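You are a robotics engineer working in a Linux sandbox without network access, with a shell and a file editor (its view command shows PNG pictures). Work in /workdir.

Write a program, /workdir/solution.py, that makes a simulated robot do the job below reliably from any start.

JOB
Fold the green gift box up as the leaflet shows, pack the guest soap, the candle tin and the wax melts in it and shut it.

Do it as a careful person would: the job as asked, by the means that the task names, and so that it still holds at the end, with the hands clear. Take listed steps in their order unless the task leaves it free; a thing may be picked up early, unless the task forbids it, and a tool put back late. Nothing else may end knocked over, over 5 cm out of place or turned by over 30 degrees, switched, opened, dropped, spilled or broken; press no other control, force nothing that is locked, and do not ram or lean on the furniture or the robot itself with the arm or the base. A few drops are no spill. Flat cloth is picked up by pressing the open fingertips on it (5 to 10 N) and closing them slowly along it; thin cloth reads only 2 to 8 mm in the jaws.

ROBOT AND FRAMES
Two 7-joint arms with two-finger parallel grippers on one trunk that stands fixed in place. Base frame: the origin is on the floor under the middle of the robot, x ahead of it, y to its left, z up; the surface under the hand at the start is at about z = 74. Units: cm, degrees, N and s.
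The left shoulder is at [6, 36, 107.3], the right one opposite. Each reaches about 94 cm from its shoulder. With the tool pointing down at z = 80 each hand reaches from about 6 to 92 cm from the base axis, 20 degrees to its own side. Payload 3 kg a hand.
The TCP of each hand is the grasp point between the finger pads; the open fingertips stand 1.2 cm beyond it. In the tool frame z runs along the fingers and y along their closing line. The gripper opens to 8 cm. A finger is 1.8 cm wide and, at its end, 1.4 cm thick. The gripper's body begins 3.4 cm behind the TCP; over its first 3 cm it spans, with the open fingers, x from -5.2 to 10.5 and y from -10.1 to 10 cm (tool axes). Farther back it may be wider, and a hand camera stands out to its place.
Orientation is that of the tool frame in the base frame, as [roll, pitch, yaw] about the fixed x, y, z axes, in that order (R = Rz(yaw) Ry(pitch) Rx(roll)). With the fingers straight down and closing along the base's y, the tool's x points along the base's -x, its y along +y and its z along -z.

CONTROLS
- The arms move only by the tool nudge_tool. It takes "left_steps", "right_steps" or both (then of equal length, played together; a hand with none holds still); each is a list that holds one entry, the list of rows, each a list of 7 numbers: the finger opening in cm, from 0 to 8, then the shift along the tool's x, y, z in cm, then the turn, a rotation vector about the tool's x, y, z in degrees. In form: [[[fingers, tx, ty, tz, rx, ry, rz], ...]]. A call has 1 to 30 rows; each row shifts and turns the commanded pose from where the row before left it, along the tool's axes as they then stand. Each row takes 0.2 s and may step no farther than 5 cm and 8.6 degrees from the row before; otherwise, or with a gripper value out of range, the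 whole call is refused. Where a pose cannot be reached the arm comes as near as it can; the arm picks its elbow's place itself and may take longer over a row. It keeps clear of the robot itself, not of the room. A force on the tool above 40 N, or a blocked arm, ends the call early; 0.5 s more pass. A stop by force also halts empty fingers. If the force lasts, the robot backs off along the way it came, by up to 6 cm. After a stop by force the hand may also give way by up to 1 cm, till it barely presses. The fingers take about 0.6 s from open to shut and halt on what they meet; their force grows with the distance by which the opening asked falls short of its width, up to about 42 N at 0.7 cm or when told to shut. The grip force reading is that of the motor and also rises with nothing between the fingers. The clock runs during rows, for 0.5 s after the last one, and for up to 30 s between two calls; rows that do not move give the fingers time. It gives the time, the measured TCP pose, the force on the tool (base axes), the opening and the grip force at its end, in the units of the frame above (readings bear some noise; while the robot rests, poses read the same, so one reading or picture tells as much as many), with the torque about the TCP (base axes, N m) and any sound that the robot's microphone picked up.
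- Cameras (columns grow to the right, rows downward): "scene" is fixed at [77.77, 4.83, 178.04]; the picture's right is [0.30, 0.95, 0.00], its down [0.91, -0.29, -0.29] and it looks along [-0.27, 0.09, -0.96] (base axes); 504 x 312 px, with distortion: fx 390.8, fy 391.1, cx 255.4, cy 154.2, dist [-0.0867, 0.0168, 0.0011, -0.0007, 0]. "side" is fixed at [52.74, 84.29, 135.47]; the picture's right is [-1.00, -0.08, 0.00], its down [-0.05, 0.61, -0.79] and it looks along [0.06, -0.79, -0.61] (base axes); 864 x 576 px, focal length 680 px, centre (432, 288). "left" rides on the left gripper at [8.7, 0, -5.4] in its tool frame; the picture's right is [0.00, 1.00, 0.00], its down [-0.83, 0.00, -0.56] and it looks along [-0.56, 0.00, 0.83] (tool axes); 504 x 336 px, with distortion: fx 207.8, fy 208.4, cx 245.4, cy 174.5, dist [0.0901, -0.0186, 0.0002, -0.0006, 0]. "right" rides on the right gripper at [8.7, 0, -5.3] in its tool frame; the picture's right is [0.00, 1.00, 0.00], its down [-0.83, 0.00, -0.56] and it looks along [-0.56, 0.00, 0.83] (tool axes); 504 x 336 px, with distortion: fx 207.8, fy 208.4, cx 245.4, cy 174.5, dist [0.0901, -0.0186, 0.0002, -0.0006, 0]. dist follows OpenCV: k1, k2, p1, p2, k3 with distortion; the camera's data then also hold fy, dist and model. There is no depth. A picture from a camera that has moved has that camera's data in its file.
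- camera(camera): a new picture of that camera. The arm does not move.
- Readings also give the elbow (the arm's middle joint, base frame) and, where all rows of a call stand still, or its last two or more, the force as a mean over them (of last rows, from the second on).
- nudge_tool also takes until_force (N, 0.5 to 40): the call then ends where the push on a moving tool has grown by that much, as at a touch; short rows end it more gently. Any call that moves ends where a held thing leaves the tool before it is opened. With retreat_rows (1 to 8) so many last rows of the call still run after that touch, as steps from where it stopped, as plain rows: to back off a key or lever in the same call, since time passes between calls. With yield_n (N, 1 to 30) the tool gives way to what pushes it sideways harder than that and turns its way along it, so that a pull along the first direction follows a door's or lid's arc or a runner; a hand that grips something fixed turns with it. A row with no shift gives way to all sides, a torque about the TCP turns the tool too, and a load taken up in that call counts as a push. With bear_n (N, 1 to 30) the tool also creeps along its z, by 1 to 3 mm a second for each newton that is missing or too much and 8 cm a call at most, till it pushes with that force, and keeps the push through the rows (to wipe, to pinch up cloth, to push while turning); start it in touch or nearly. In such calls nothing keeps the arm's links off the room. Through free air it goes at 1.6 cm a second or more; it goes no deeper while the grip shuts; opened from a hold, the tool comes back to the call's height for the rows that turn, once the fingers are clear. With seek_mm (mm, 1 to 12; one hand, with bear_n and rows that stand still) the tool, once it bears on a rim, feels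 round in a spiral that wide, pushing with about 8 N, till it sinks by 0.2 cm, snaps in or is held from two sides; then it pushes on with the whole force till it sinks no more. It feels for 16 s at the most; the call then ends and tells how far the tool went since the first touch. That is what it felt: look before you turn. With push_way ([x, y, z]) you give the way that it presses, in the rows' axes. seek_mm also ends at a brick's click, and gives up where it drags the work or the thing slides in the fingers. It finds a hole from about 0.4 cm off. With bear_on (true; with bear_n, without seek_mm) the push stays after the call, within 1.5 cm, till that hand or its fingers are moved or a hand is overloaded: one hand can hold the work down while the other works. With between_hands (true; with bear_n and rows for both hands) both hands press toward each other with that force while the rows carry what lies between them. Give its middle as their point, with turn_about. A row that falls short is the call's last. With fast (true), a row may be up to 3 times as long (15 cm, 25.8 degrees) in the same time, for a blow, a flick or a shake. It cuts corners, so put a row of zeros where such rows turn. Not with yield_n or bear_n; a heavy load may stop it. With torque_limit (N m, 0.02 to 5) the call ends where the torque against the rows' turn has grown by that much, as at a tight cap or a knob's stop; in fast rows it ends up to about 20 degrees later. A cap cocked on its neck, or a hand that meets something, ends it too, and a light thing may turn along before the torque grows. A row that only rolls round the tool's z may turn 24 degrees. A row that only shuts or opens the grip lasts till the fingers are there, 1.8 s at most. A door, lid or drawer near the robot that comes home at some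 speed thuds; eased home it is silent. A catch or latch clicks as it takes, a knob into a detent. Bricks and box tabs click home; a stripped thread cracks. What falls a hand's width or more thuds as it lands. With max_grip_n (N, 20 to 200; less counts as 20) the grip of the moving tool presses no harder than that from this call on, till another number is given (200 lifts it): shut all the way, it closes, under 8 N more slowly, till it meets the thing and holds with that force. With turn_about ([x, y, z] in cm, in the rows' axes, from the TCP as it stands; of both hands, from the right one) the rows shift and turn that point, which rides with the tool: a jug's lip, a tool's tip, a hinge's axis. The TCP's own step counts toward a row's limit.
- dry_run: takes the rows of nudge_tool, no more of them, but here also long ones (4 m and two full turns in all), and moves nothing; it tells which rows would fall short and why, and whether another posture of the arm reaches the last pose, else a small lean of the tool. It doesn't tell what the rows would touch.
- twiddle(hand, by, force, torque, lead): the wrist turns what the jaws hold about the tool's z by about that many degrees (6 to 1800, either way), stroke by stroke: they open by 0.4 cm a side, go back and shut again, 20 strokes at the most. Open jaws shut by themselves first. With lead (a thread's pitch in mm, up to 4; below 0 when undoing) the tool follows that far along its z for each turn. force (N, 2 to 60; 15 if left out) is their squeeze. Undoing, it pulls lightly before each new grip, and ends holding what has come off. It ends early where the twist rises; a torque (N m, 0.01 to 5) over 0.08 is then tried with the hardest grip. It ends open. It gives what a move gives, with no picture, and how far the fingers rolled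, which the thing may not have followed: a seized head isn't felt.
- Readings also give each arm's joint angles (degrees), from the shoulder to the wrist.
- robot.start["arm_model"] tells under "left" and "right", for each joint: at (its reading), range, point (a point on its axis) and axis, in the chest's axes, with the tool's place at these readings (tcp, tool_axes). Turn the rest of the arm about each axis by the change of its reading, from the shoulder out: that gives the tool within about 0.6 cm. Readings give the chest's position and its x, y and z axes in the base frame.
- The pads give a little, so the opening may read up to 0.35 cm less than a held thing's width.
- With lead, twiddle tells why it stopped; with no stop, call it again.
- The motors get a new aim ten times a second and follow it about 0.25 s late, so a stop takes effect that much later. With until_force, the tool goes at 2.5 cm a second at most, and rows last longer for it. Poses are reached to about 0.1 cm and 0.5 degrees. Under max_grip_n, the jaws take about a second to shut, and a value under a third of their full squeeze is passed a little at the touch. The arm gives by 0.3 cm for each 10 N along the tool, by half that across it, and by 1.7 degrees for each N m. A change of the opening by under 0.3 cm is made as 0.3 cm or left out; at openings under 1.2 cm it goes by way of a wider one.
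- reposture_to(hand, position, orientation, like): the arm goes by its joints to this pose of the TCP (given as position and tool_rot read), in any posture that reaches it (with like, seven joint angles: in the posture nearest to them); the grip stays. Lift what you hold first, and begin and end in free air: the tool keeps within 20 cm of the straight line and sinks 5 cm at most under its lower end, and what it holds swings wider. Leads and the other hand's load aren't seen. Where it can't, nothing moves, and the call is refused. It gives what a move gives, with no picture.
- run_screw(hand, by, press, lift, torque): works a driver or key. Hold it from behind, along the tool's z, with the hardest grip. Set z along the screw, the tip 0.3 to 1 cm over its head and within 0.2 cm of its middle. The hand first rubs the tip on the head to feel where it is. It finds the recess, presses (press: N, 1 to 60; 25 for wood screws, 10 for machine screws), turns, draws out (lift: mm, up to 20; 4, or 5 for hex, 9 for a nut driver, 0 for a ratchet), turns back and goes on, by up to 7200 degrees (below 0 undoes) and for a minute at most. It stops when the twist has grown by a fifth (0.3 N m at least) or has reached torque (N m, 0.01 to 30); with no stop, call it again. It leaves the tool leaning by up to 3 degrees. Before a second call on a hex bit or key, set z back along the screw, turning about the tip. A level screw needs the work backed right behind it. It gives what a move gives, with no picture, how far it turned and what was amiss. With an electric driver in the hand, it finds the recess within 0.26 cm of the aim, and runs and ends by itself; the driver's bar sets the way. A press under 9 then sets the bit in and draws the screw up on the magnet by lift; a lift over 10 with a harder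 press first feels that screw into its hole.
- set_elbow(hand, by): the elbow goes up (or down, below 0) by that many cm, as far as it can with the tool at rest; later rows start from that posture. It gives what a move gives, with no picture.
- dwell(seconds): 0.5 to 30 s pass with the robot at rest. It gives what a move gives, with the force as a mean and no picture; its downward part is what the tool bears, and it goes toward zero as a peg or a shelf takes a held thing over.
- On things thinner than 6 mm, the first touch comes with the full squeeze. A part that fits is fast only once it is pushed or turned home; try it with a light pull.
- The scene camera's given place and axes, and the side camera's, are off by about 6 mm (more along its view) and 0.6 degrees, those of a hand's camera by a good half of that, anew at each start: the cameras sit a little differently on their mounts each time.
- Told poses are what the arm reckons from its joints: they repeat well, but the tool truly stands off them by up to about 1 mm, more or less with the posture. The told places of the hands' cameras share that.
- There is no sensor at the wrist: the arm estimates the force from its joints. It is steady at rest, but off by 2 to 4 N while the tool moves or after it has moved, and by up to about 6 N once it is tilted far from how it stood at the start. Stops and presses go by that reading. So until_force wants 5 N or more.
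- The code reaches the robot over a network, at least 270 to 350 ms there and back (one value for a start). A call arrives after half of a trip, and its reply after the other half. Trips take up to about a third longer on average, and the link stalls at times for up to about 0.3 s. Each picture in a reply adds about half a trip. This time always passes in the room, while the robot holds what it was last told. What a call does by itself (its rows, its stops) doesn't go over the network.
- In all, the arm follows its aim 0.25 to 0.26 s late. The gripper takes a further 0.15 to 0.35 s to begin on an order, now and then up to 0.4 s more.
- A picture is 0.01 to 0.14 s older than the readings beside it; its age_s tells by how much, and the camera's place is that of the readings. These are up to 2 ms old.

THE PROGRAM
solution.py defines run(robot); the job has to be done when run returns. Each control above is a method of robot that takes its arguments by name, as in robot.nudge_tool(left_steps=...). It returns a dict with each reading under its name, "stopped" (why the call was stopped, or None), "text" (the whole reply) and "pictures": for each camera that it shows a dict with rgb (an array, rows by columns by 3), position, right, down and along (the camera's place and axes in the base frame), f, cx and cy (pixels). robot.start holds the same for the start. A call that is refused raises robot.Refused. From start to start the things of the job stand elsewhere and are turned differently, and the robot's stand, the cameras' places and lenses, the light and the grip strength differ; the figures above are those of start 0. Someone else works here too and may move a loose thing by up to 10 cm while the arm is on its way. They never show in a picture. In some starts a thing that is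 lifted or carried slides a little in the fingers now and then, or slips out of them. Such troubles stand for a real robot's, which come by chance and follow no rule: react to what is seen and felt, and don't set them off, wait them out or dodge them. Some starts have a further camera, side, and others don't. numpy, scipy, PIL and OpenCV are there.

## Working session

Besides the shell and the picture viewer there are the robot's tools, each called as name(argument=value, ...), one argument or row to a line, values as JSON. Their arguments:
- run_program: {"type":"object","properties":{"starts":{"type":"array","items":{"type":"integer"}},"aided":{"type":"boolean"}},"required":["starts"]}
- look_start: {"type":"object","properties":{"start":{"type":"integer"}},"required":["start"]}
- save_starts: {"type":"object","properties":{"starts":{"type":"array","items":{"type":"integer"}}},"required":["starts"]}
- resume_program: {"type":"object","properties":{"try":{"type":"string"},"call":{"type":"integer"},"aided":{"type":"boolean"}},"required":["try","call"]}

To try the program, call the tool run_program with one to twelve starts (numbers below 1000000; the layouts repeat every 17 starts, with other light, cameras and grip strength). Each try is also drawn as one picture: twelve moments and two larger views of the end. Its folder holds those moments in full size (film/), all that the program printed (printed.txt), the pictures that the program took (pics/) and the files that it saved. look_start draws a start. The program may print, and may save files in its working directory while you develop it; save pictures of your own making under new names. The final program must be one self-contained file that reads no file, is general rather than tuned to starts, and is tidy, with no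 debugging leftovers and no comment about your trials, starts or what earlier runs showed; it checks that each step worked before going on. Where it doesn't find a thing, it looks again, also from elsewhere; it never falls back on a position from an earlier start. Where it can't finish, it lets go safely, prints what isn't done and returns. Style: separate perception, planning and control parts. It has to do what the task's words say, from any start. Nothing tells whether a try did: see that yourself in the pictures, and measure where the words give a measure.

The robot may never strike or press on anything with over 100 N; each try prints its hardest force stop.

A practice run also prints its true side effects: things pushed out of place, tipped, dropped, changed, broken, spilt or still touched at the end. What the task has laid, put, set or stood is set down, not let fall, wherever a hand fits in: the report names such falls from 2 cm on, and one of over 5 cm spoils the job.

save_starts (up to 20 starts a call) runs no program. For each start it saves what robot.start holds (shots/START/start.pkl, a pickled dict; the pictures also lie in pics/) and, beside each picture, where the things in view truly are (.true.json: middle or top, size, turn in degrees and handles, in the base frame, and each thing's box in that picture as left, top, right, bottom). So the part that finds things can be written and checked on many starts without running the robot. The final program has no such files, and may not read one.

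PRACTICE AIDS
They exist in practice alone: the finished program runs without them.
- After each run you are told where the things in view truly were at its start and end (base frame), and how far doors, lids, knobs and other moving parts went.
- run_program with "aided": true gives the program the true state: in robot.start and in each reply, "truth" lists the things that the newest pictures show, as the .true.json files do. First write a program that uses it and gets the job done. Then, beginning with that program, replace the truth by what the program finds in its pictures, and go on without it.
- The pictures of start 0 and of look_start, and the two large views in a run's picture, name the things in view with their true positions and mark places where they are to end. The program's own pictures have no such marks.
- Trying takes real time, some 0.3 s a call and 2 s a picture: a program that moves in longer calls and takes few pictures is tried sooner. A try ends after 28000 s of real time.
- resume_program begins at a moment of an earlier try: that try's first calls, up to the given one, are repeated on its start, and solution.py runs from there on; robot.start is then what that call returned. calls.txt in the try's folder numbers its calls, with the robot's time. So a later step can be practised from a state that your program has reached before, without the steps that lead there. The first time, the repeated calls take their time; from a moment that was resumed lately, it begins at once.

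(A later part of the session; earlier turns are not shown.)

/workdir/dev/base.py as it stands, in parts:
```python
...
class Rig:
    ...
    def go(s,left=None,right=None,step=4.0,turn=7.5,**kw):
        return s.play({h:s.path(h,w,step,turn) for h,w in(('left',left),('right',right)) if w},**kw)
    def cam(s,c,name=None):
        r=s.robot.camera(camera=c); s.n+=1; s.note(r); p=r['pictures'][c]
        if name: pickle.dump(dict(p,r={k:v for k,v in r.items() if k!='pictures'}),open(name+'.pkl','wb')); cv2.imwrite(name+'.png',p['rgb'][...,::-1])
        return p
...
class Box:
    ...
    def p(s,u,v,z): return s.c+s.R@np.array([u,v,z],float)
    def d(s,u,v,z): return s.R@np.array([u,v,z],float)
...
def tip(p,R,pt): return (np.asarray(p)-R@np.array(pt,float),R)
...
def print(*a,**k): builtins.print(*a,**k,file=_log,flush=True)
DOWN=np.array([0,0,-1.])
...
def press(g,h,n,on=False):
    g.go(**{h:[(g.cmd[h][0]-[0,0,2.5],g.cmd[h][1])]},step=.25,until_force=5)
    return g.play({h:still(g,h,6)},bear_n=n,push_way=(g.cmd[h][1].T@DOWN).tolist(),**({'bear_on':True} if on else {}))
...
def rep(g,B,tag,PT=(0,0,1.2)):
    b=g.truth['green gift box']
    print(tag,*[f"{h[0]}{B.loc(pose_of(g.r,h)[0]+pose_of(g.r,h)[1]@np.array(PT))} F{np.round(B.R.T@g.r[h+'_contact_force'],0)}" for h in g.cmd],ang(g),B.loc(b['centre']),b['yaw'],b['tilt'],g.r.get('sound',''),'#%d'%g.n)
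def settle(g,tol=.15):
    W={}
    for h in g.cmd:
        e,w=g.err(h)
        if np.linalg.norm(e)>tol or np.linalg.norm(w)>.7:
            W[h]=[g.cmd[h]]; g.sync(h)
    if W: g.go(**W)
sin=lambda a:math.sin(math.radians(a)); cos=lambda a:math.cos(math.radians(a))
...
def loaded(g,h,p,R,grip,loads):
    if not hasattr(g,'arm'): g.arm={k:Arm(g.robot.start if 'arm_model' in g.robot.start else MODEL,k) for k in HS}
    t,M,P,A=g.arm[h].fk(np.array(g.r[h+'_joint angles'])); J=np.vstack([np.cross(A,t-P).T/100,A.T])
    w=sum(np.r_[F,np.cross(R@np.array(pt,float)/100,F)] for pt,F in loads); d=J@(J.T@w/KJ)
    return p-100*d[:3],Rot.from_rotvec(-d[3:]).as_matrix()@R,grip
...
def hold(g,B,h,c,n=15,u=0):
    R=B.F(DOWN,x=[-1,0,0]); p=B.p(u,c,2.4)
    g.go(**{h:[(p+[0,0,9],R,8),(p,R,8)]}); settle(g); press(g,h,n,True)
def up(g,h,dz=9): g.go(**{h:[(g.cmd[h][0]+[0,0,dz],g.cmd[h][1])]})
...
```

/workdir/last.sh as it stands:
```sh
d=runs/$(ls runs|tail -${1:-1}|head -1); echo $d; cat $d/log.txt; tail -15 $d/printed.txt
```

```bash
cd /workdir; sh last.sh
```

```text
runs/030_start6
held l[ 0.02 13.52  0.36] F[-4.  3. 15.] r[  0.03 -12.26   8.57] F[ 1. -0.  1.] FW=43 IW=23 LBE=81 LFE=88 LS=81? RBE=86 RFE=87 RS=80? WT=4 [0.  0.  0.1] 19.0 0  #5
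(-13, 7.3, 12) l[ 0.02 16.16  0.36] F[-3.  3. 14.] r[  0.04 -13.04   7.3 ] F[-0. -1.  0.] FW=60 IW=25 LBE=81 LFE=88 LS=81? RBE=86 RFE=87 RS=80? WT=5 [0.  0.  0.1] 19.0 0  #7
      5.25 0.0
(-10, 7.5, 12) l[ 0.02 16.16  0.36] F[-3.  3. 14.] r[  0.03 -10.08   7.54] F[ 0. -1.  0.] FW=81 IW=28 LBE=81 LFE=88 LS=81? RBE=86 RFE=88 RS=80? WT=7 [0.  0.  0.1] 19.0 0  #8
      5.25 0.1
(-8, 7.6, 12) l[ 0.03 16.16  0.36] F[-3.  3. 15.] r[ 0.05 -8.14  7.69] F[ 0. -1.  2.] BW=2 FW=92 IW=32 LBE=81 LFE=98 LS=81? RBE=86 RFE=98 RS=80? WT=10 [ 0.09 -0.03  0.4 ] 19.0 2  #9
      5.22 0.1
(-6.3, 7.3, 12) l[ 0.03 16.16  0.36] F[-3.  3. 15.] r[ 0.17 -6.51  7.44] F[ 1. -4.  1.] BW=3 FW=96 IW=43 LBE=81 LFE=126 LS=81? RBE=86 RFE=136 RS=80? WT=16 [ 0.09 -0.03  0.6 ] 19.0 3  #10
      5.22 0.2
(-5.2, 6.4, 12) l[ 0.04 16.16  0.36] F[-3.  4. 15.] r[ 0.12 -5.28  6.53] F[ 1. -4.  2.] FW=97 IW=49 LBE=81 LFE=129 LS=75 RBE=86 RFE=140 RS=78 WT=20 [ 0.09 -0.03  0.1 ] 19.0 0  #11
      5.22 0.0
(-4.5, 5.3, 12) l[ 0.03 16.16  0.36] F[-3.  4. 14.] r[ 0.19 -4.77  5.96] F[-3. -8. 14.] FW=99 IW=50 LBE=81 LFE=132 LS=75 RBE=86 RFE=142 RS=76 WT=28 [ 0.09 -0.03  0.1 ] 19.0 0  #12
      5.18 0.1
(-4.4, 4.5, 12) l[ 0.03 16.16  0.36] F[-0.  3. 15.] r[ 0.19 -4.71  5.88] F[-10. -13.  29.] FW=99 IW=47 LBE=81 LFE=133 LS=75 RBE=86 RFE=138 RS=75 WT=31 [ 0.09 -0.03  0.1 ] 19.0 0  #13
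      5.18 0.1
STOP stopped in row 2 (right hand): the force on the tool passed its limit at 51 N (the readings are from after the
(-4.9, 3.2, 10, 4.2) l[ 0.13 15.56  0.37] F[-1. -0.  2.] r[ 0.39 -5.17  6.09] F[ 1. -2.  5.] FW=97 IW=46 LBE=81 LFE=126 LS=75 RBE=86 RFE=126 RS=75 WT=30 [ 0.19 -0.07  0.1 ] 19.0 0  #15
      4.74 3.0
STOP stopped in row 5 (right hand): the force on the tool passed its limit at 55 N (the readings are from after the
(-5.8, 2.3, 6, 3.1) l[ 0.23 15.08  0.35] F[-1.  3.  2.] r[ 0.68 -5.13  6.07] F[ 1. -1.  6.] FW=94 IW=51 LBE=81 LFE=112 LS=78 RBE=86 RFE=114 RS=78 WT=30 [0.44 0.06 0.1 ] 20.0 0  #16
      3.14 0.2
STOP stopped in row 5 (right hand): the force on the tool passed its limit at 51 N (the readings are from after the
(-6.8, 1.7, 2, 2.05) l[ 0.24 14.53  0.36] F[-1.  1.  1.] r[ 0.88 -5.61  6.05] F[-0.  3.  5.] FW=93 IW=50 LBE=81 LFE=106 LS=79 RBE=85 RFE=107 RS=79 WT=32 [0.48 0.47 0.1 ] 20.0 0  #17
      2.05 0.7
STOP stopped in row 5 (right hand): the force on the tool passed its limit at 48 N (the readings are from after the
(-7.4, 1.7, 0, 1.45) l[ 0.23 14.2   0.36] F[-1.  1.  1.] r[ 1.02 -6.25  5.97] F[0. 2. 3.] FW=89 IW=46 LBE=81 LFE=92 LS=82 RBE=85 RFE=92 RS=82 WT=41 [0.61 0.53 0.2 ] 20.0 0  #18
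      1.47 0.6
STOP stopped in row 6 (right hand): the force on the tool passed its limit at 42 N (the readings are from after the
(-7.84, 1.7, 0, 0.96) l[ 0.21 13.94  0.37] F[-1.  1.  0.] r[ 1.12 -7.19  5.67] F[-1.  1.  6.] FW=80 IW=33 LBE=81 LFE=88 LS=85 RBE=85 RFE=88 RS=85 WT=67 [0.64 0.63 0.1 ] 20.0 0  #19
      0.93 0.1
STOP stopped in row 5 (right hand): the force on the tool passed its limit at 47 N (the readings are from after the
(-8.32, 1.7, 0, 0) l[ 0.21 13.46  0.37] F[-1.  1.  0.] r[ 1.32 -7.69  5.64] F[1. 0. 8.] FW=81 IW=31 LBE=81 LFE=91 LS=85 RBE=85 RFE=91 RS=85 WT=70 [0.7  0.82 0.2 ] 20.0 0  #20
      0.06 1.8
STOP stopped in row 3 (right hand): the force on the tool passed its limit at 58 N (the readings are from after the
open l[ 0.2  15.45  0.37] F[-1.  1.  0.] r[ 1.5  -5.8   5.59] F[2. 2. 6.] FW=74 IW=32 LBE=81 LFE=88 LS=86 RBE=85 RFE=88 RS=86 WT=73 [0.77 1.   0.2 ] 21.0 0  #21
rel l[ 0.21 15.45  0.37] F[-1.  1.  0.] r[ -0.16 -14.94  11.71] F[1. 2. 0.] FW=56 IW=28 LBE=81 LFE=88 LS=84 RBE=85 RFE=88? RS=86? WT=45 [0.33 1.26 0.2 ] 20.0 0  #22
```

```bash
cd /workdir; cat > dev/e3.py <<'E'
def run(robot):
    g=Rig(robot); B=Box(g); h='right'
    up(g,'left',7); hold(g,B,'left',12.5,22); rep(g,B,'held')
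    G=4.5; PT=[0,-G/2,1.2]
    def P(v,z,L,H=0,V=0):
        R=B.F([0,sin(L),-cos(L)],x=[-1,0,0]); return loaded(g,h,*tip(B.p(0,v,z),R,PT),G,[(PT,B.d(0,-H,-V))])
    def rp(t): rep(g,B,t,PT)
    g.go(right=[P(-23,12,4),P(-20,8,4),P(-20,1,4)]); settle(g)
    g.go(right=[P(-20,.08,4,0,-4),P(-19.1,.08,4,0,-4),P(-19.1,.08,4,16,-3)],step=.3); rp('sq')
    def A(a):
        F=np.interp(a,[30,60,110,130],[17,12,10,0]); r=np.interp(a,[100,140],[4.79,4.0]); o=np.interp(a,[90,140],[0,.15])
        b=min(a/2,14); T=min(5,a*.18)
        v=-13.65-.66*cos(b)-r*cos(a)-o*sin(a); z=.12+.66*sin(b)+r*sin(a)-o*cos(a)
        return P(v,z,np.interp(a,[30,90],[4,15]),F*cos(a)+T*sin(a),-F*sin(a)+T*cos(a))
    g.go(right=[A(a) for a in range(3,61,3)]); rp(60)
    for a in range(60,165,15):
        g.go(right=[A(a+k) for k in (5,10,15)]); rp(a+15)
    for z in (1.1,.7,.3,0):
        g.go(right=[P(-10.3,z,15)],step=.3); rp(z)
    g.cam('side','s1')
    g.go(right=[P(-11,3,15),P(-14,5.5,15),P(-18,6,15)],step=.5); rp('rel')
E
cat dev/base.py dev/e3.py > solution.py
```

```text
(no output)
```

resume_program(
  try="026_start6",
  call=84,
  aided=true,
)

```text
start 6: the program ran to its end; ended at 237 s after 21 calls; force stops 0; side effects: gift set is still touched; gift set lid is still touched; picture: runs/031_start6/film.png
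truly, at the start (base frame, cm): green gift box middle [58.0, -5.0, 74.1], turned -2.0 degrees; guest soap middle [44.0, -22.3, 75.1], turned -26.0 degrees; green gift box inside top [58.0, -4.8, 74.3], turned -2.0 degrees; candle tin middle [64.4, -35.8, 75.1], turned -15.0 degrees; wax melts middle [46.7, -32.6, 75.0], turned 111.0 degrees; green gift box back wall middle [58.5, 6.2, 74.1], turned to -0.0 degrees (shut 90.0, open 0.0); green gift box right back ear middle [69.1, 5.7, 74.1], turned to 0.0 degrees (shut 90.0, open 0.0); green gift box right side middle [68.7, -5.4, 74.1], turned to -0.0 degrees (shut 90.0, open 0.0); green gift box lid middle [58.9, 16.8, 74.1], turned to 0.0 degrees (shut 90.0, open 0.0); green gift box left back ear middle [47.8, 6.6, 74.1], turned to 0.0 degrees (shut 90.0, open 0.0); green gift box right lid wing middle [68.6, 16.7, 74.1], turned to 0.0 degrees (shut 90.0, open 0.0); green gift box left side middle [47.4, -4.5, 74.1], turned to -0.0 degrees (shut 90.0, open 0.0); green gift box left lid wing middle [49.3, 17.6, 74.1], turned to 0.0 degrees (shut 90.0, open 0.0); green gift box front wall middle [57.5, -16.2, 74.1], turned to -0.0 degrees (shut 90.0, open 0.0); gift box leaflet middle [89.5, 11.9, 87.3], turned -103.0 degrees; green gift box right front ear middle [68.2, -16.7, 74.1], turned to -0.0 degrees (shut 90.0, open 0.0)
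truly, at the end (base frame, cm): green gift box middle [50.3, 3.7, 74.1], turned 19.0 degrees; guest soap middle [43.9, -22.3, 75.1], turned -25.0 degrees; green gift box inside top [50.3, 3.9, 74.3], turned 19.0 degrees; candle tin middle [64.4, -35.8, 75.1], turned -15.0 degrees; green gift box back wall middle [46.7, 14.3, 74.1], turned to -0.0 degrees (shut 90.0, open 0.0); green gift box inner wall middle [54.9, -9.4, 76.7], turned to 90.6 degrees (shut 90.0, open 0.0); green gift box left back ear middle [42.0, 10.1, 77.1], turned to 81.2 degrees (shut 90.0, open 0.0); green gift box right back ear middle [53.0, 13.7, 77.1], turned to 85.7 degrees (shut 90.0, open 0.0); green gift box wall top middle [54.9, -9.5, 74.2], turned to 10.8 degrees (shut 90.0, open 0.0); green gift box front wall middle [54.0, -6.9, 74.2], turned to 0.2 degrees (shut 90.0, open 0.0); green gift box lid middle [43.2, 24.3, 74.1], turned to 0.0 degrees (shut 90.0, open 0.0); green gift box left front ear middle [47.8, -6.1, 77.1], turned to 88.1 degrees (shut 90.0, open 0.0); green gift box right front ear middle [58.5, -2.4, 77.1], turned to 86.9 degrees (shut 90.0, open 0.0); green gift box right lid wing middle [52.2, 27.8, 74.2], turned to 0.2 degrees (shut 90.0, open 0.0); green gift box left lid wing middle [34.0, 21.5, 74.2], turned to 0.1 degrees (shut 90.0, open 0.0); green gift box right side middle [58.5, 6.5, 76.6], turned to 80.1 degrees (shut 90.0, open 0.0)
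truly, parts that move: green gift box back wall turns from 90 (shut) to 0 (open) degrees: -0 at the start, -0 to -0 on the way, -0 at the end; green gift box right back ear turns from 90 (shut) to 0 (open) degrees: 0 at the start, 0 to 85.8 on the way, 85.7 at the end; green gift box right side turns from 90 (shut) to 0 (open) degrees: -0 at the start, -0 to 80.1 on the way, 80.1 at the end; green gift box lid turns from 90 (shut) to 0 (open) degrees: 0 at the start, 0 to 0 on the way, 0 at the end; green gift box left back ear turns from 90 (shut) to 0 (open) degrees: 0 at the start, 0 to 81.2 on the way, 81.2 at the end; green gift box right lid wing turns from 90 (shut) to 0 (open) degrees: 0 at the start, 0 to 0.2 on the way, 0.2 at the end; green gift box left side turns from 90 (shut) to 0 (open) degrees: -0 at the start, -0 to 80.9 on the way, 80.9 at the end; green gift box left lid wing turns from 90 (shut) to 0 (open) degrees: 0 at the start, 0 to 0.1 on the way, 0.1 at the end
```

```bash
cd /workdir; sh last.sh
```

```text
runs/031_start6
held l[ 0.04 12.54  0.31] F[-6.  6. 22.] r[ -0.   -24.52  12.79] F[ 1.  1. -2.] LBE=81 LS=81 RBE=86 RS=80 [-0.09  0.03  0.1 ] 19.0 0  #5
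sq l[ 0.06 10.27  0.31] F[-5.  6. 22.] r[ -0.19 -19.03   0.16] F[ -1. -13.   3.] LBE=81 LFE=88 LS=81? RBE=86 RFE=87 RS=80? [-0.03 -0.09  0.1 ] 19.0 0  #7
60 l[ 0.1  10.32  0.31] F[-5.  7. 22.] r[ -0.13 -16.57   4.54] F[ 2. -5.  5.] IW=44 LBE=81 LFE=88 LS=81? RBE=86 RFE=87 RS=80? WT=16 [0.  0.  0.1] 19.0 0  #8
75 l[ 0.1  10.32  0.31] F[-5.  7. 21.] r[ -0.15 -15.46   4.99] F[ 3. -4.  7.] IW=59 LBE=81 LFE=88 LS=81? RBE=86 RFE=87 RS=80? WT=15 [0.  0.  0.1] 19.0 0  #9
90 l[ 0.1  10.32  0.31] F[-5.  6. 21.] r[ -0.16 -14.25   5.13] F[ 3. -1.  6.] IW=78 LBE=81 LFE=88 LS=81? RBE=86 RFE=87 RS=80? WT=12 [0.  0.  0.1] 19.0 0  #10
105 l[ 0.1  10.32  0.31] F[-5.  6. 22.] r[ -0.17 -13.04   4.97] F[0. 1. 9.] IW=96 LBE=81 LFE=88 LS=81? RBE=86 RFE=87 RS=80? WT=9 [0.  0.  0.1] 19.0 0  #11
120 l[ 0.1  10.32  0.31] F[-5.  7. 21.] r[ -0.25 -12.22   3.98] F[ 1. -1.  2.] IW=111 LBE=81 LFE=88 LS=81 RBE=86 RFE=87 RS=80? WT=10 [0.  0.  0.1] 19.0 0  #12
135 l[ 0.1  10.32  0.31] F[-5.  7. 22.] r[ -0.1  -11.46   3.3 ] F[ 0. -1.  2.] IW=124 LBE=81 LFE=88 LS=81 RBE=86 RFE=87 RS=80 WT=12 [0.  0.  0.1] 19.0 0  #13
150 l[ 0.1  10.32  0.31] F[-5.  7. 22.] r[ -0.15 -10.89   2.43] F[ 1. -1.  2.] IW=138 LBE=81 LFE=88 LS=81 RBE=86 RFE=87 RS=80 WT=12 [0.  0.  0.1] 19.0 0  #14
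165 l[ 0.1  10.32  0.31] F[-5.  6. 22.] r[ -0.13 -10.47   1.48] F[-0. -0.  4.] IW=154 LBE=81 LFE=88 LS=81 RBE=86 RFE=87 RS=80 WT=12 [0.  0.  0.1] 19.0 0  #15
1.1 l[ 0.09 10.32  0.33] F[-4.  6. 20.] r[ -0.13 -10.38   1.29] F[-2. -2.  6.] IW=155 LBE=81 LFE=88 LS=81 RBE=86 RFE=87 RS=80 WT=14 [0.  0.  0.1] 19.0 0  #16
0.7 l[ 0.09 10.32  0.33] F[-4.  6. 22.] r[ -0.14 -10.32   1.01] F[-4. -0. 10.] IW=155 LBE=81 LFE=88 LS=81 RBE=86 RFE=87 RS=80 WT=21 [0.  0.  0.1] 19.0 0  #17
0.3 l[ 0.1  10.32  0.33] F[-4.  6. 22.] r[ -0.12 -10.32   0.83] F[-4.  1. 14.] IW=154 LBE=81 LFE=88 LS=81 RBE=86 RFE=87 RS=80 WT=25 [0.  0.  0.1] 19.0 0  #18
0 l[ 0.1  10.32  0.33] F[-4.  6. 21.] r[ -0.12 -10.31   0.76] F[-7.  0. 19.] IW=154 LBE=81 LFE=88 LS=81 RBE=86 RFE=87 RS=80 WT=25 [0.  0.  0.1] 19.0 0  #19
rel l[ 0.1  10.31  0.33] F[-4.  6. 21.] r[ -0.03 -18.02   6.1 ] F[ 0.  1. -0.] IW=91 LBE=81 LFE=88 LS=81? RBE=86 RFE=87 RS=80? WT=11 [0.  0.  0.1] 19.0 0  #21
```

```bash
cd /workdir; tail -1 runs/031_start6/calls.txt; cat > dev/e4.py <<'E'
def run(robot):
    g=Rig(robot); B=Box(g); h='right'
    def P(v,z,L,G,pt):
        R=B.F([0,sin(L),-cos(L)],x=[-1,0,0]); return tip(B.p(0,v,z),R,pt)+(G,)
    def A(a,G=0):
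        r=5.65-.3*min(1,a/10); return P(-8.65-r*cos(a),.28+r*sin(a),-a*.3,G,[0,0,2.4])
    g.go(right=[P(-14,6,0,4,[0,0,2.4]),P(-14,.28,0,4,[0,0,2.4])]); settle(g)
    g.go(right=[A(0,4),A(0),A(0)]); rep(g,B,'pinch')
    for a in range(0,55,11):
        g.go(right=[A(a+k) for k in (3,7,11)]); rep(g,B,a+11)
    g.go(right=[A(a) for a in (45,35,25)]+[A(25,7)]*3); rep(g,B,'rel')
    def Q(v,z,L,G): return P(v,z,L,G,[0,-G/2,1.2])
    g.go(right=[Q(-15.3,3,5,7),Q(-15.2,1.6,15,7)]); rep(g,B,'back')
    for w in ((-13,2,15,7),(-11,3.4,18,7),(-9.6,4.2,22,7),(-9,4.4,22,6),(-9,4.4,22,4.6),(-9,3.4,20,4.6),(-9,2.2,15,4.2),(-9,1.5,8,3.2),(-8.9,1.2,3,2.1),(-8.85,1.2,0,1.45),(-8.8,1.2,0,.96),(-8.32,1.2,0,0),(-8.32,.6,0,0)):
        r=g.go(right=[Q(*w)],step=.6); rep(g,B,w,[0,-g.grip[h]/2,1.2]); print('     ',g.r['right_grip_width'],g.r['right_grip_force'])
        if w[1]==3.4 and w[3]<5: g.cam('side','s1')
        if r['stopped']: break
    g.go(right=[Q(-10.3,1.2,0,4)]*3); rep(g,B,'open'); g.go(right=[Q(-10.3,9,0,4),Q(-17,12,0,4)]); rep(g,B,'rel');  g.cam('side','s2'); g.cam('right','r2')
E
cat dev/base.py dev/e4.py > solution.py
```

```text
105 236.4 s nudge_tool
```

resume_program(
  try="031_start6",
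  call=105,
  aided=true,
)

```text
start 6: the program ran to its end; ended at 270 s after 22 calls; force stops 1, the hardest at 40 N; side effects: gift set lid is still touched; picture: runs/032_start6/film.png
truly, at the start (base frame, cm): green gift box middle [58.0, -5.0, 74.1], turned -2.0 degrees; guest soap middle [44.0, -22.3, 75.1], turned -26.0 degrees; green gift box inside top [58.0, -4.8, 74.3], turned -2.0 degrees; candle tin middle [64.4, -35.8, 75.1], turned -15.0 degrees; wax melts middle [46.7, -32.6, 75.0], turned 111.0 degrees; green gift box back wall middle [58.5, 6.2, 74.1], turned to -0.0 degrees (shut 90.0, open 0.0); green gift box right back ear middle [69.1, 5.7, 74.1], turned to 0.0 degrees (shut 90.0, open 0.0); green gift box right side middle [68.7, -5.4, 74.1], turned to -0.0 degrees (shut 90.0, open 0.0); green gift box lid middle [58.9, 16.8, 74.1], turned to 0.0 degrees (shut 90.0, open 0.0); green gift box left back ear middle [47.8, 6.6, 74.1], turned to 0.0 degrees (shut 90.0, open 0.0); green gift box right lid wing middle [68.6, 16.7, 74.1], turned to 0.0 degrees (shut 90.0, open 0.0); green gift box left side middle [47.4, -4.5, 74.1], turned to -0.0 degrees (shut 90.0, open 0.0); green gift box left lid wing middle [49.3, 17.6, 74.1], turned to 0.0 degrees (shut 90.0, open 0.0); green gift box front wall middle [57.5, -16.2, 74.1], turned to -0.0 degrees (shut 90.0, open 0.0); gift box leaflet middle [89.5, 11.9, 87.3], turned -103.0 degrees; green gift box right front ear middle [68.2, -16.7, 74.1], turned to -0.0 degrees (shut 90.0, open 0.0)
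truly, at the end (base frame, cm): green gift box middle [51.0, 1.5, 74.2], turned 19.0 degrees; guest soap middle [43.9, -22.3, 75.1], turned -25.0 degrees; green gift box inside top [50.9, 1.7, 74.3], turned 19.0 degrees; candle tin middle [64.4, -35.8, 75.1], turned -15.0 degrees; wax melts middle [46.7, -32.6, 75.0], turned 111.0 degrees; green gift box back wall middle [47.4, 12.1, 74.2], turned to -0.0 degrees (shut 90.0, open 0.0); green gift box lid middle [44.0, 22.2, 74.1], turned to 0.0 degrees (shut 90.0, open 0.0); green gift box inner wall middle [54.3, -8.2, 79.8], turned to 90.7 degrees (shut 90.0, open 0.0); green gift box left back ear middle [42.8, 8.0, 76.9], turned to 80.8 degrees (shut 90.0, open 0.0); green gift box right back ear middle [53.6, 11.4, 77.0], turned to 85.3 degrees (shut 90.0, open 0.0); green gift box wall top middle [54.9, -10.0, 78.2], turned to 9.4 degrees (shut 90.0, open 0.0); green gift box front wall middle [54.3, -8.3, 76.0], turned to 48.6 degrees (shut 90.0, open 0.0); green gift box right lid wing middle [53.0, 25.6, 74.2], turned to 0.2 degrees (shut 90.0, open 0.0); green gift box left lid wing middle [34.7, 19.4, 74.2], turned to 0.3 degrees (shut 90.0, open 0.0); green gift box right front ear middle [59.0, -4.7, 77.0], turned to 86.9 degrees (shut 90.0, open 0.0); green gift box left front ear middle [48.5, -8.3, 76.9], turned to 87.9 degrees (shut 90.0, open 0.0)
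truly, parts that move: green gift box back wall turns from 90 (shut) to 0 (open) degrees: -0 at the start, -0 to 2.6 on the way, -0 at the end; green gift box right back ear turns from 90 (shut) to 0 (open) degrees: 0 at the start, 0 to 85.8 on the way, 85.3 at the end; green gift box right side turns from 90 (shut) to 0 (open) degrees: -0 at the start, -0 to 88.3 on the way, 86.3 at the end; green gift box lid turns from 90 (shut) to 0 (open) degrees: 0 at the start, 0 to 0 on the way, 0 at the end; green gift box left back ear turns from 90 (shut) to 0 (open) degrees: 0 at the start, 0 to 81.2 on the way, 80.8 at the end; green gift box right lid wing turns from 90 (shut) to 0 (open) degrees: 0 at the start, 0 to 0.2 on the way, 0.2 at the end; green gift box left side turns from 90 (shut) to 0 (open) degrees: -0 at the start, -0 to 88.3 on the way, 86.3 at the end; green gift box left lid wing turns from 90 (shut) to 0 (open) degrees: 0 at the start, 0 to 0.3 on the way, 0.3 at the end
```

```bash
cd /workdir; sh last.sh | sed 's/LBE=81 //;s/RBE=86 //'
```

```text
runs/032_start6
pinch l[ 0.12 12.54  0.34] F[-4.  6. 21.] r[  0.05 -14.34   1.47] F[1. 1. 1.] IW=83 LFE=88 RFE=87 WT=7 [0.  0.  0.1] 19.0 0  #2
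11 l[ 0.12 12.55  0.35] F[-4.  5. 20.] r[  0.04 -14.19   2.43] F[ 0. -6. -0.] BW=1 FW=4 IW=82 LFE=88 RFE=87 WT=8 [0.  0.  0.4] 19.0 1  #3
22 l[ 0.12 12.55  0.35] F[-4.  6. 21.] r[  0.06 -13.98   3.34] F[-2. -8.  1.] BW=3 FW=8 IW=79 LFE=88 RFE=87 WT=8 [0.  0.  0.5] 19.0 3  #4
33 l[ 0.12 12.55  0.35] F[-4.  6. 21.] r[  0.05 -13.38   4.33] F[-1. -9. -0.] BW=1 FW=26 IW=66 LFE=88 RFE=87 WT=9 [0.  0.  0.3] 19.0 1  #5
44 l[ 0.13 12.55  0.34] F[-4.  6. 21.] r[  0.05 -12.59   5.06] F[-1. -6.  1.] FW=40 IW=55 LFE=88 RFE=87 WT=9 [0.  0.  0.1] 19.0 0  #6
55 l[ 0.14 12.55  0.34] F[-4.  6. 21.] r[  0.02 -11.68   5.83] F[-2. -7.  3.] FW=52 IW=48 LFE=88 RFE=87 WT=9 [ 0.09 -0.03  0.1 ] 19.0 0  #7
rel l[ 0.13 12.55  0.34] F[-4.  6. 21.] r[  0.05 -13.36   3.67] F[-0.  0.  0.] FW=23 IW=72 LFE=88 RFE=87 WT=9 [ 0.09 -0.03  0.1 ] 19.0 0  #8
back l[ 0.13 12.55  0.34] F[-4.  6. 22.] r[  0.09 -11.88   2.5 ] F[ 2.  2. -0.] FW=21 IW=74 LFE=88 RFE=87 WT=9 [ 0.09 -0.03  0.1 ] 19.0 0  #9
(-13, 2, 15, 7) l[0.14 9.05 0.35] F[-3.  5. 20.] r[  0.14 -13.22   2.08] F[-0. -3.  3.] FW=31 IW=80 LFE=88 LS=81 RFE=87 RS=80 WT=9 [ 0.09 -0.03  0.1 ] 19.0 0  #10
      7.04 1.8
(-11, 3.4, 18, 7) l[0.15 9.05 0.35] F[-4.  5. 21.] r[  0.06 -11.08   3.38] F[ 1. -4. -1.] FW=59 IW=81 LFE=88 LS=81 RFE=87 RS=80 WT=9 [ 0.09 -0.03  0.1 ] 19.0 0  #11
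      7.04 1.2
(-9.6, 4.2, 22, 7) l[0.15 9.05 0.35] F[-4.  6. 22.] r[ 0.1  -9.73  4.23] F[ 1. -4. -0.] BW=1 FW=75 IW=81 LFE=88 LS=81 RFE=87 RS=80 WT=9 [ 0.09 -0.03  0.3 ] 19.0 1  #12
      7.04 1.6
(-9, 4.4, 22, 6) l[0.15 9.55 0.35] F[-4.  6. 21.] r[ 0.07 -9.08  4.36] F[ 2. -3.  1.] BW=1 FW=85 IW=81 LFE=88 LS=81 RFE=88 RS=80 WT=9 [ 0.09 -0.03  0.3 ] 19.0 1  #13
      6.08 1.2
(-9, 4.4, 22, 4.6) l[ 0.15 10.25  0.34] F[-4.  6. 21.] r[ 0.09 -9.38  4.34] F[ 0. -7.  1.] BW=1 FW=78 IW=100 LFE=88 LS=81 RFE=87 RS=80 WT=1 [ 0.09 -0.03  0.3 ] 19.0 1  #14
      4.9 15.6
(-9, 3.4, 20, 4.6) l[ 0.15 10.24  0.34] F[-4.  6. 24.] r[ 0.08 -9.27  3.84] F[-4. -6. 12.] FW=80 IW=103 LFE=89 LS=81 RFE=90 RS=81 WT=1 [ 0.09 -0.03  0.1 ] 19.0 0  #15
      4.83 14.0
(-9, 2.2, 15, 4.2) l[ 0.15 10.44  0.34] F[-4.  5. 21.] r[ 0.13 -9.03  2.34] F[1. 1. 5.] FW=83 IW=117 LFE=89 LS=88 RFE=89 RS=88 WT=10 [ 0.09 -0.03  0.1 ] 19.0 0  #17
      4.22 3.8
STOP stopped in row 2 (right hand): the held thing left the tool; the commanded pose is now the measured one
(-9, 1.5, 8, 3.2) l[ 0.14 10.94  0.34] F[-4.  5. 21.] r[ 0.09 -8.86  1.68] F[1. 1. 1.] FW=90 IW=126 LFE=90 LS=86 RFE=90 RS=86 WT=20 [ 0.09 -0.03  0.1 ] 19.0 0  #18
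      3.07 1.6
STOP stopped in row 3 (left hand): the force on the tool passed its limit at 40 N (the readings are from after the 
open l[ 0.19 12.55  0.32] F[-2.  2.  4.] r[ 0.07 -7.75  1.54] F[ 1. -0. -1.] FW=88 IW=118 LFE=89 LS=86 RFE=89 RS=86 WT=13 [ 0.09 -0.98  0.2 ] 19.0 0  #19
rel l[ 0.15 12.51  0.33] F[-1.  1.  0.] r[  0.02 -14.98  12.07] F[-0.  2.  1.] FW=49 IW=91 LFE=88 LS=86? RBE=85 RFE=87 RS=86? WT=9 [-0.05 -2.31  0.2 ] 19.0 0  #20
```

```bash
cd /workdir; cat > dev/e4.py <<'E'
def run(robot):
    g=Rig(robot); B=Box(g); h='right'
    up(g,'left',2); g.go(left=[(B.p(0,14.5,2.4),B.F(DOWN,x=[-1,0,0]),8)]); press(g,'left',15,True)
    def P(v,z,L,G,pt):
        R=B.F([0,sin(L),-cos(L)],x=[-1,0,0]); return tip(B.p(0,v,z),R,pt)+(G,)
    def Q(v,z,L,G): return P(v,z,L,G,[0,-G/2,1.2])
    g.go(right=[Q(*w) for w in ((-13,2,15,7),(-11,3.4,22,7),(-9.6,4.3,30,7),(-9,4.6,30,7))],step=.7); rep(g,B,'up')
    for w in ((-9,4.6,30,4.8),(-9,3.4,22,4.6),(-9,2.2,15,4.2),(-9,1.5,8,3.2),(-8.9,1.2,3,2.1),(-8.85,1.2,0,1.45),(-8.8,1.2,0,.96),(-8.32,1.2,0,0),(-8.32,.6,0,0)):
        r=g.go(right=[Q(*w)],step=.6); rep(g,B,w,[0,-g.grip[h]/2,1.2]); print('     ',g.r['right_grip_width'],g.r['right_grip_force'])
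        if w[1]==3.4 and w[3]<5: g.cam('side','s1')
    g.go(right=[Q(-10.3,1.2,0,4)]*3); rep(g,B,'open'); g.go(right=[Q(-10.3,9,0,4),Q(-17,12,0,4)]); rep(g,B,'rel'); up(g,'left',15); g.cam('side','s2'); g.cam('right','r2')
E
cat dev/base.py dev/e4.py > solution.py
```

```text
(no output)
```

resume_program(
  try="032_start6",
  call=114,
  aided=true,
)

```text
start 6: the program ran to its end; ended at 280 s after 20 calls; force stops 0; side effects: none; picture: runs/033_start6/film.png
truly, at the start (base frame, cm): green gift box middle [58.0, -5.0, 74.1], turned -2.0 degrees; guest soap middle [44.0, -22.3, 75.1], turned -26.0 degrees; green gift box inside top [58.0, -4.8, 74.3], turned -2.0 degrees; candle tin middle [64.4, -35.8, 75.1], turned -15.0 degrees; wax melts middle [46.7, -32.6, 75.0], turned 111.0 degrees; green gift box back wall middle [58.5, 6.2, 74.1], turned to -0.0 degrees (shut 90.0, open 0.0); green gift box right back ear middle [69.1, 5.7, 74.1], turned to 0.0 degrees (shut 90.0, open 0.0); green gift box right side middle [68.7, -5.4, 74.1], turned to -0.0 degrees (shut 90.0, open 0.0); green gift box lid middle [58.9, 16.8, 74.1], turned to 0.0 degrees (shut 90.0, open 0.0); green gift box left back ear middle [47.8, 6.6, 74.1], turned to 0.0 degrees (shut 90.0, open 0.0); green gift box right lid wing middle [68.6, 16.7, 74.1], turned to 0.0 degrees (shut 90.0, open 0.0); green gift box left side middle [47.4, -4.5, 74.1], turned to -0.0 degrees (shut 90.0, open 0.0); green gift box left lid wing middle [49.3, 17.6, 74.1], turned to 0.0 degrees (shut 90.0, open 0.0); green gift box front wall middle [57.5, -16.2, 74.1], turned to -0.0 degrees (shut 90.0, open 0.0); gift box leaflet middle [89.5, 11.9, 87.3], turned -103.0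 degrees; green gift box right front ear middle [68.2, -16.7, 74.1], turned to -0.0 degrees (shut 90.0, open 0.0)
truly, at the end (base frame, cm): green gift box middle [50.3, 4.2, 74.2], turned 19.0 degrees; green gift box inside top [50.2, 4.3, 74.3], turned 19.0 degrees; candle tin middle [64.4, -35.8, 75.1], turned -15.0 degrees; green gift box inner wall middle [54.2, -7.3, 79.3], turned to 82.7 degrees (shut 90.0, open 0.0); green gift box wall top middle [54.6, -8.3, 77.0], turned to 7.8 degrees (shut 90.0, open 0.0); green gift box front wall middle [53.8, -6.0, 75.4], turned to 31.0 degrees (shut 90.0, open 0.0); green gift box right front ear middle [58.3, -2.0, 77.0], turned to 86.8 degrees (shut 90.0, open 0.0); green gift box left front ear middle [47.8, -5.6, 76.9], turned to 88.0 degrees (shut 90.0, open 0.0); green gift box left back ear middle [42.1, 10.6, 76.9], turned to 80.8 degrees (shut 90.0, open 0.0); green gift box right back ear middle [52.8, 14.1, 77.0], turned to 85.2 degrees (shut 90.0, open 0.0); green gift box back wall middle [46.6, 14.8, 74.2], turned to 0.0 degrees (shut 90.0, open 0.0); green gift box lid middle [43.1, 24.8, 74.2], turned to -0.0 degrees (shut 90.0, open 0.0); green gift box left lid wing middle [33.9, 22.0, 74.2], turned to 0.1 degrees (shut 90.0, open 0.0); green gift box right lid wing middle [52.2, 28.3, 74.2], turned to 0.2 degrees (shut 90.0, open 0.0); green gift box left side middle [42.3, 1.4, 76.7], turned to 84.1 degrees (shut 90.0, open 0.0); green gift box right side middle [58.3, 6.9, 76.6], turned to 82.9 degrees (shut 90.0, open 0.0)
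truly, parts that move: green gift box back wall turns from 90 (shut) to 0 (open) degrees: -0 at the start, -0 to 13.4 on the way, 0 at the end; green gift box right back ear turns from 90 (shut) to 0 (open) degrees: 0 at the start, 0 to 85.7 on the way, 85.2 at the end; green gift box right side turns from 90 (shut) to 0 (open) degrees: -0 at the start, -0 to 87.4 on the way, 82.9 at the end; green gift box lid turns from 90 (shut) to 0 (open) degrees: 0 at the start, 0 to 0 on the way, -0 at the end; green gift box left back ear turns from 90 (shut) to 0 (open) degrees: 0 at the start, 0 to 81.2 on the way, 80.8 at the end; green gift box right lid wing turns from 90 (shut) to 0 (open) degrees: 0 at the start, 0 to 0.2 on the way, 0.2 at the end; green gift box left side turns from 90 (shut) to 0 (open) degrees: -0 at the start, -0 to 87.5 on the way, 84.1 at the end; green gift box left lid wing turns from 90 (shut) to 0 (open) degrees: 0 at the start, 0 to 0.1 on the way, 0.1 at the end
```

```bash
cd /workdir; sh last.sh | sed 's/LBE=81 //;s/RBE=86 //'
```

```text
runs/033_start6
up l[-0.12 14.44  0.32] F[-5.  2. 16.] r[ 0.01 -6.05  6.39] F[-0. -4. -1.] BW=11 FW=49 IW=79 LFE=88 LS=81 RFE=87 RS=80 WT=9 [-0.03  0.22  1.8 ] 19.0 11  #5
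(-9, 4.6, 30, 4.8) l[-0.05 12.11  0.34] F[-5.  4. 16.] r[ 0.08 -9.26  4.69] F[ 0. -5.  0.] BW=13 FW=33 IW=98 LFE=88 LS=81 RBE=85 RFE=87 RS=80 WT=7 [0.   0.32 2.2 ] 19.0 13  #6
      4.93 3.0
(-9, 3.4, 22, 4.6) l[-0.05 12.21  0.34] F[-5.  3. 15.] r[ 0.07 -9.42  3.52] F[-1. -8.  1.] BW=9 FW=45 IW=98 LFE=88 LS=81 RBE=85 RFE=87 RS=80 WT=7 [-0.03  0.22  1.5 ] 19.0 9  #7
      4.77 5.5
(-9, 2.2, 15, 4.2) l[-0.04 12.44  0.34] F[-4.  5. 16.] r[ 0.11 -9.51  2.3 ] F[-0. -9.  1.] BW=4 FW=55 IW=100 LFE=88 LS=81 RBE=85 RFE=87 RS=80 WT=6 [0.07 0.19 0.8 ] 19.0 4  #9
      4.35 6.2
(-9, 1.5, 8, 3.2) l[-0.03 12.95  0.35] F[-2.  7. 16.] r[-0.   -9.2   1.49] F[ 2. -5.  1.] BW=2 FW=61 IW=101 LFE=91 LS=81 RBE=85 RFE=93 RS=80 WT=8 [0.01 0.63 0.4 ] 19.0 2  #10
      3.26 3.2
(-8.9, 1.2, 3, 2.1) l[-0.02 13.49  0.35] F[-1.  6. 16.] r[ 0.01 -9.21  1.21] F[ 0. -6.  1.] BW=1 FW=61 IW=110 LFE=91 LS=85 RBE=85 RFE=94 RS=85 WT=3 [0.01 0.63 0.3 ] 19.0 1  #11
      2.62 27.5
(-8.85, 1.2, 0, 1.45) l[-0.03 13.81  0.35] F[-2.  6. 16.] r[ 0.   -8.87  1.19] F[ 2. -0.  2.] BW=1 FW=63 IW=108 LFE=94 LS=86 RBE=85 RFE=97 RS=86 WT=7 [-0.03  0.54  0.3 ] 19.0 1  #12
      2.62 34.7
(-8.8, 1.2, 0, 0.96) l[-0.02 14.04  0.35] F[-1.  5. 16.] r[ 0.02 -8.68  1.21] F[-1.  3.  2.] BW=1 FW=62 IW=107 LFE=93 LS=86 RBE=85 RFE=96 RS=86 WT=8 [-0.03  0.54  0.3 ] 19.0 1  #13
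      2.62 34.9
(-8.32, 1.2, 0, 0) l[-0.03 14.51  0.35] F[-1.  5. 16.] r[ 0.05 -8.28  1.21] F[-1.  3.  2.] BW=1 FW=61 IW=107 LFE=93 LS=86 RBE=85 RFE=96 RS=86 WT=8 [0.07 0.51 0.3 ] 19.0 1  #14
      2.62 34.8
(-8.32, 0.6, 0, 0) l[-0.02 14.49  0.35] F[-1.  5. 15.] r[ 0.05 -8.38  0.87] F[-3. -2.  7.] FW=61 IW=107 LFE=92 LS=88 RBE=85 RFE=96 RS=87 WT=10 [0.07 0.51 0.1 ] 19.0 0  #15
      2.62 34.8
open l[-0.02 14.49  0.35] F[-2.  4. 16.] r[-0.02 -8.31  1.24] F[-0. -0.  0.] FW=53 IW=106 LFE=89 LS=86 RBE=85 RFE=90 RS=86 WT=11 [0.07 0.51 0.2 ] 19.0 0  #16
rel l[-0.02 14.48  0.35] F[-3.  5. 16.] r[  0.02 -14.98  12.06] F[ 1.  2. -1.] FW=31 IW=83 LFE=88 LS=86? RBE=85 RFE=87 RS=86? WT=8 [0.07 0.51 0.1 ] 19.0 0  #17
```

```bash
cd /workdir; cat > dev/e4.py <<'E'
def run(robot):
    g=Rig(robot); B=Box(g); h='right'
    press(g,'left',22,True)
    def P(v,z,L,G,pt):
        R=B.F([0,sin(L),-cos(L)],x=[-1,0,0]); return tip(B.p(0,v,z),R,pt)+(G,)
    def Q(v,z,L,G): return P(v,z,L,G,[0,-G/2,1.2])
    g.go(right=[Q(*w) for w in ((-14,2.2,8,7),(-12.7,3.2,8,7),(-11,4.1,10,7),(-9.5,4.6,15,7),(-9,4.7,22,7),(-8.9,4.7,28,7))],step=.7); rep(g,B,'up')
    for w in ((-8.9,4.7,28,4.8),(-8.9,3.4,22,4.6),(-8.9,2.2,15,4.2),(-8.9,1.5,8,3.2),(-8.9,1.2,3,2.1),(-8.85,1.2,0,1.45),(-8.8,1.2,0,.96),(-8.32,1.2,0,0),(-8.32,.6,0,0)):
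        if w[2]==8: up(g,'left',3); g.go(left=[(B.p(0,25,15),g.cmd['left'][1])])
        r=g.go(right=[Q(*w)],step=.6); rep(g,B,w,[0,-g.grip[h]/2,1.2]); print('     ',g.r['right_grip_width'],g.r['right_grip_force'])
        if w[2]==8: g.cam('side','s1')
    g.go(right=[Q(-10.3,1.2,0,4)]*3); rep(g,B,'open'); g.go(right=[Q(-10.3,9,0,4),Q(-17,12,0,4)]); rep(g,B,'rel'); g.cam('side','s2'); g.cam('right','r2')
E
cat dev/base.py dev/e4.py > solution.py
```

```text
(no output)
```

resume_program(
  try="032_start6",
  call=114,
  aided=true,
)

```text
start 6: the program ran to its end; ended at 281 s after 19 calls; force stops 4, the hardest at 77 N; side effects: none; picture: runs/034_start6/film.png
truly, at the start (base frame, cm): green gift box middle [58.0, -5.0, 74.1], turned -2.0 degrees; guest soap middle [44.0, -22.3, 75.1], turned -26.0 degrees; green gift box inside top [58.0, -4.8, 74.3], turned -2.0 degrees; candle tin middle [64.4, -35.8, 75.1], turned -15.0 degrees; wax melts middle [46.7, -32.6, 75.0], turned 111.0 degrees; green gift box back wall middle [58.5, 6.2, 74.1], turned to -0.0 degrees (shut 90.0, open 0.0); green gift box right back ear middle [69.1, 5.7, 74.1], turned to 0.0 degrees (shut 90.0, open 0.0); green gift box right side middle [68.7, -5.4, 74.1], turned to -0.0 degrees (shut 90.0, open 0.0); green gift box lid middle [58.9, 16.8, 74.1], turned to 0.0 degrees (shut 90.0, open 0.0); green gift box left back ear middle [47.8, 6.6, 74.1], turned to 0.0 degrees (shut 90.0, open 0.0); green gift box right lid wing middle [68.6, 16.7, 74.1], turned to 0.0 degrees (shut 90.0, open 0.0); green gift box left side middle [47.4, -4.5, 74.1], turned to -0.0 degrees (shut 90.0, open 0.0); green gift box left lid wing middle [49.3, 17.6, 74.1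], turned to 0.0 degrees (shut 90.0, open 0.0); green gift box front wall middle [57.5, -16.2, 74.1], turned to -0.0 degrees (shut 90.0, open 0.0); gift box leaflet middle [89.5, 11.9, 87.3], turned -103.0 degrees; green gift box right front ear middle [68.2, -16.7, 74.1], turned to -0.0 degrees (shut 90.0, open 0.0)
truly, at the end (base frame, cm): green gift box middle [47.2, 12.6, 74.2], turned 19.0 degrees; green gift box inside top [47.2, 12.8, 74.3], turned 19.0 degrees; candle tin middle [64.4, -35.8, 75.1], turned -15.0 degrees; wax melts middle [46.7, -32.6, 75.0], turned 111.0 degrees; green gift box inner wall middle [51.5, 0.1, 77.8], turned to 90.3 degrees (shut 90.0, open 0.0); green gift box left back ear middle [39.0, 19.1, 76.9], turned to 80.6 degrees (shut 90.0, open 0.0); green gift box right back ear middle [49.8, 22.6, 77.0], turned to 85.1 degrees (shut 90.0, open 0.0); green gift box back wall middle [43.6, 23.2, 74.2], turned to -0.2 degrees (shut 90.0, open 0.0); green gift box wall top middle [51.7, -0.5, 75.4], turned to 8.4 degrees (shut 90.0, open 0.0); green gift box lid middle [40.2, 33.3, 74.1], turned to 0.1 degrees (shut 90.0, open 0.0); green gift box front wall middle [50.8, 2.1, 74.7], turned to 13.0 degrees (shut 90.0, open 0.0); green gift box right lid wing middle [49.2, 36.7, 74.2], turned to 0.2 degrees (shut 90.0, open 0.0); green gift box left lid wing middle [31.0, 30.5, 74.2], turned to 0.1 degrees (shut 90.0, open 0.0); green gift box right front ear middle [55.3, 6.3, 77.0], turned to 84.5 degrees (shut 90.0, open 0.0); green gift box left front ear middle [44.8, 2.8, 76.9], turned to 85.7 degrees (shut 90.0, open 0.0); green gift box right side middle [55.2, 15.3, 76.7], turned to 82.9 degrees (shut 90.0, open 0.0)
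truly, parts that move: green gift box back wall turns from 90 (shut) to 0 (open) degrees: -0 at the start, -0.4 to 0.1 on the way, -0.2 at the end; green gift box right back ear turns from 90 (shut) to 0 (open) degrees: 0 at the start, 0 to 85.7 on the way, 85.1 at the end; green gift box right side turns from 90 (shut) to 0 (open) degrees: -0 at the start, -0 to 90.1 on the way, 82.9 at the end; green gift box lid turns from 90 (shut) to 0 (open) degrees: 0 at the start, -0.1 to 0.2 on the way, 0.1 at the end; green gift box left back ear turns from 90 (shut) to 0 (open) degrees: 0 at the start, 0 to 81.2 on the way, 80.6 at the end; green gift box right lid wing turns from 90 (shut) to 0 (open) degrees: 0 at the start, 0 to 0.2 on the way, 0.2 at the end; green gift box left side turns from 90 (shut) to 0 (open) degrees: -0 at the start, -0 to 90.1 on the way, 84.1 at the end; green gift box left lid wing turns from 90 (shut) to 0 (open) degrees: 0 at the start, 0 to 0.1 on the way, 0.1 at the end
```

```bash
cd /workdir; sh last.sh | sed 's/LBE=81 //;s/RBE=86 //'
```

```text
runs/034_start6
up l[ 0.04 12.57  0.34] F[-4.  7. 23.] r[ 0.12 -6.03  7.36] F[-5. -2. 22.] FW=85 IW=76 LFE=88 LS=81 RFE=88 RS=80 WT=10 [-0.09  0.03  0.1 ] 19.0 0  #3
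(-8.9, 4.7, 28, 4.8) l[ 0.04 10.18  0.34] F[-4.  6. 24.] r[ 0.13 -9.04  5.78] F[-7. -3. 24.] FW=86 IW=76 LFE=89 LS=81 RFE=89 RS=80 WT=10 [-0.09  0.03  0.1 ] 19.0 0  #4
      4.7 0.1
STOP stopped in row 3 (right hand): the force on the tool passed its limit at 77 N (the readings are from after the
(-8.9, 3.4, 22, 4.6) l[ 0.13 10.25  0.35] F[0. 1. 3.] r[ 0.19 -9.14  5.11] F[-0.  0. -0.] FW=60 IW=88 LFE=88 LS=81 RFE=87 RS=80 WT=11 [0.02 2.21 0.2 ] 19.0 0  #5
      4.8 0.1
STOP stopped in row 6 (right hand): the force on the tool passed its limit at 71 N (the readings are from after the
(-8.9, 2.2, 15, 4.2) l[ 0.03 10.5   0.35] F[-1.  1.  1.] r[ 0.19 -8.86  3.86] F[-2.  0.  3.] FW=62 IW=108 LFE=89 LS=90 RFE=91 RS=90 WT=12 [0.02 2.21 0.1 ] 19.0 0  #6
      4.22 0.6
STOP stopped in row 5 (right hand): the force on the tool passed its limit at 52 N (the readings are from after the
(-8.9, 1.5, 8, 3.2) l[ 0.04 23.45 13.81] F[-0.  1. -0.] r[ 0.33 -8.19  4.29] F[1. 2. 5.] FW=62 IW=108 LBE=81? LFE=96 LS=89 RBE=86? RFE=97 RS=89 WT=11 [0.06 2.94 0.1 ] 20.0 0  #9
      4.8 2.7
STOP stopped in row 3 (right hand): the force on the tool passed its limit at 40 N (the readings are from after the
(-8.9, 1.2, 3, 2.1) l[ 0.01 23.92 13.81] F[ 0. -0. -0.] r[ 0.49 -8.02  4.83] F[-0.  1.  4.] FW=60 IW=107 LFE=96 LS=89 RBE=86? RFE=97 RS=89 WT=12 [0.1  3.35 0.2 ] 20.0 0  #11
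      2.08 0.5
(-8.85, 1.2, 0, 1.45) l[ 0.01 24.23 13.81] F[-0.  0.  0.] r[ 0.13 -8.73  1.28] F[2. 3. 4.] IW=142 LFE=86 LS=84 RBE=85 RFE=84 RS=83 WT=14 [-0.03  6.67  0.2 ] 19.0 0  #12
      1.47 0.6
(-8.8, 1.2, 0, 0.96) l[ 0.01 24.48 13.81] F[-0.  0. -0.] r[ 0.12 -8.71  1.25] F[1. 1. 4.] IW=136 LFE=86 LS=84 RBE=85 RFE=84 RS=83 WT=12 [-0.03  6.67  0.2 ] 19.0 0  #13
      0.99 0.8
(-8.32, 1.2, 0, 0) l[ 0.01 24.96 13.81] F[-1.  0.  0.] r[ 0.03 -8.36  1.17] F[ 1. -0.  3.] IW=111 LFE=86 LS=84 RBE=85 RFE=84 RS=83 WT=10 [-0.06  6.89  0.2 ] 19.0 0  #14
      0.0 27.0
(-8.32, 0.6, 0, 0) l[-0.   24.96 13.81] F[-0.  0.  0.] r[ 0.1  -8.31  0.93] F[ 0. -1. 10.] IW=119 LFE=86 LS=84 RBE=85 RFE=84 RS=83 WT=8 [-0.06  6.89  0.2 ] 19.0 0  #15
      0.0 26.9
open l[ 0.02 24.95 13.81] F[-1.  0.  0.] r[ 0.07 -8.34  1.07] F[-0.  1.  1.] FW=9 IW=92 LFE=86 LS=84? RBE=85 RFE=84 RS=83 WT=8 [-0.13  9.46  0.2 ] 19.0 0  #16
rel l[ 0.02 24.96 13.81] F[-1.  1.  0.] r[ -0.01 -14.95  11.93] F[-0.  1. -1.] FW=13 IW=90 LFE=86 LS=84? RBE=85 RFE=84 RS=83 WT=8 [-0.13  9.46  0.2 ] 19.0 0  #17
```

```bash
cd /workdir; sed -i 's/((-14,2.2,8,7),(-12.7,3.2,8,7),(-11,4.1,10,7),(-9.5,4.6,15,7),(-9,4.7,22,7),(-8.9,4.7,28,7))/((-14.8,1.2,8,7),(-14,1.4,8,7),(-12.7,2.8,8,7),(-11,3.8,10,7),(-9.5,4.4,15,7),(-9,4.6,22,7),(-8.9,4.7,28,7))/; s/r=g.go(right=\[Q(\*w)\],step=.6);/r=g.go(right=[Q(*w)],step=.6,until_force=25);/' dev/e4.py; cat dev/base.py dev/e4.py > solution.py
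```

```text
(no output)
```

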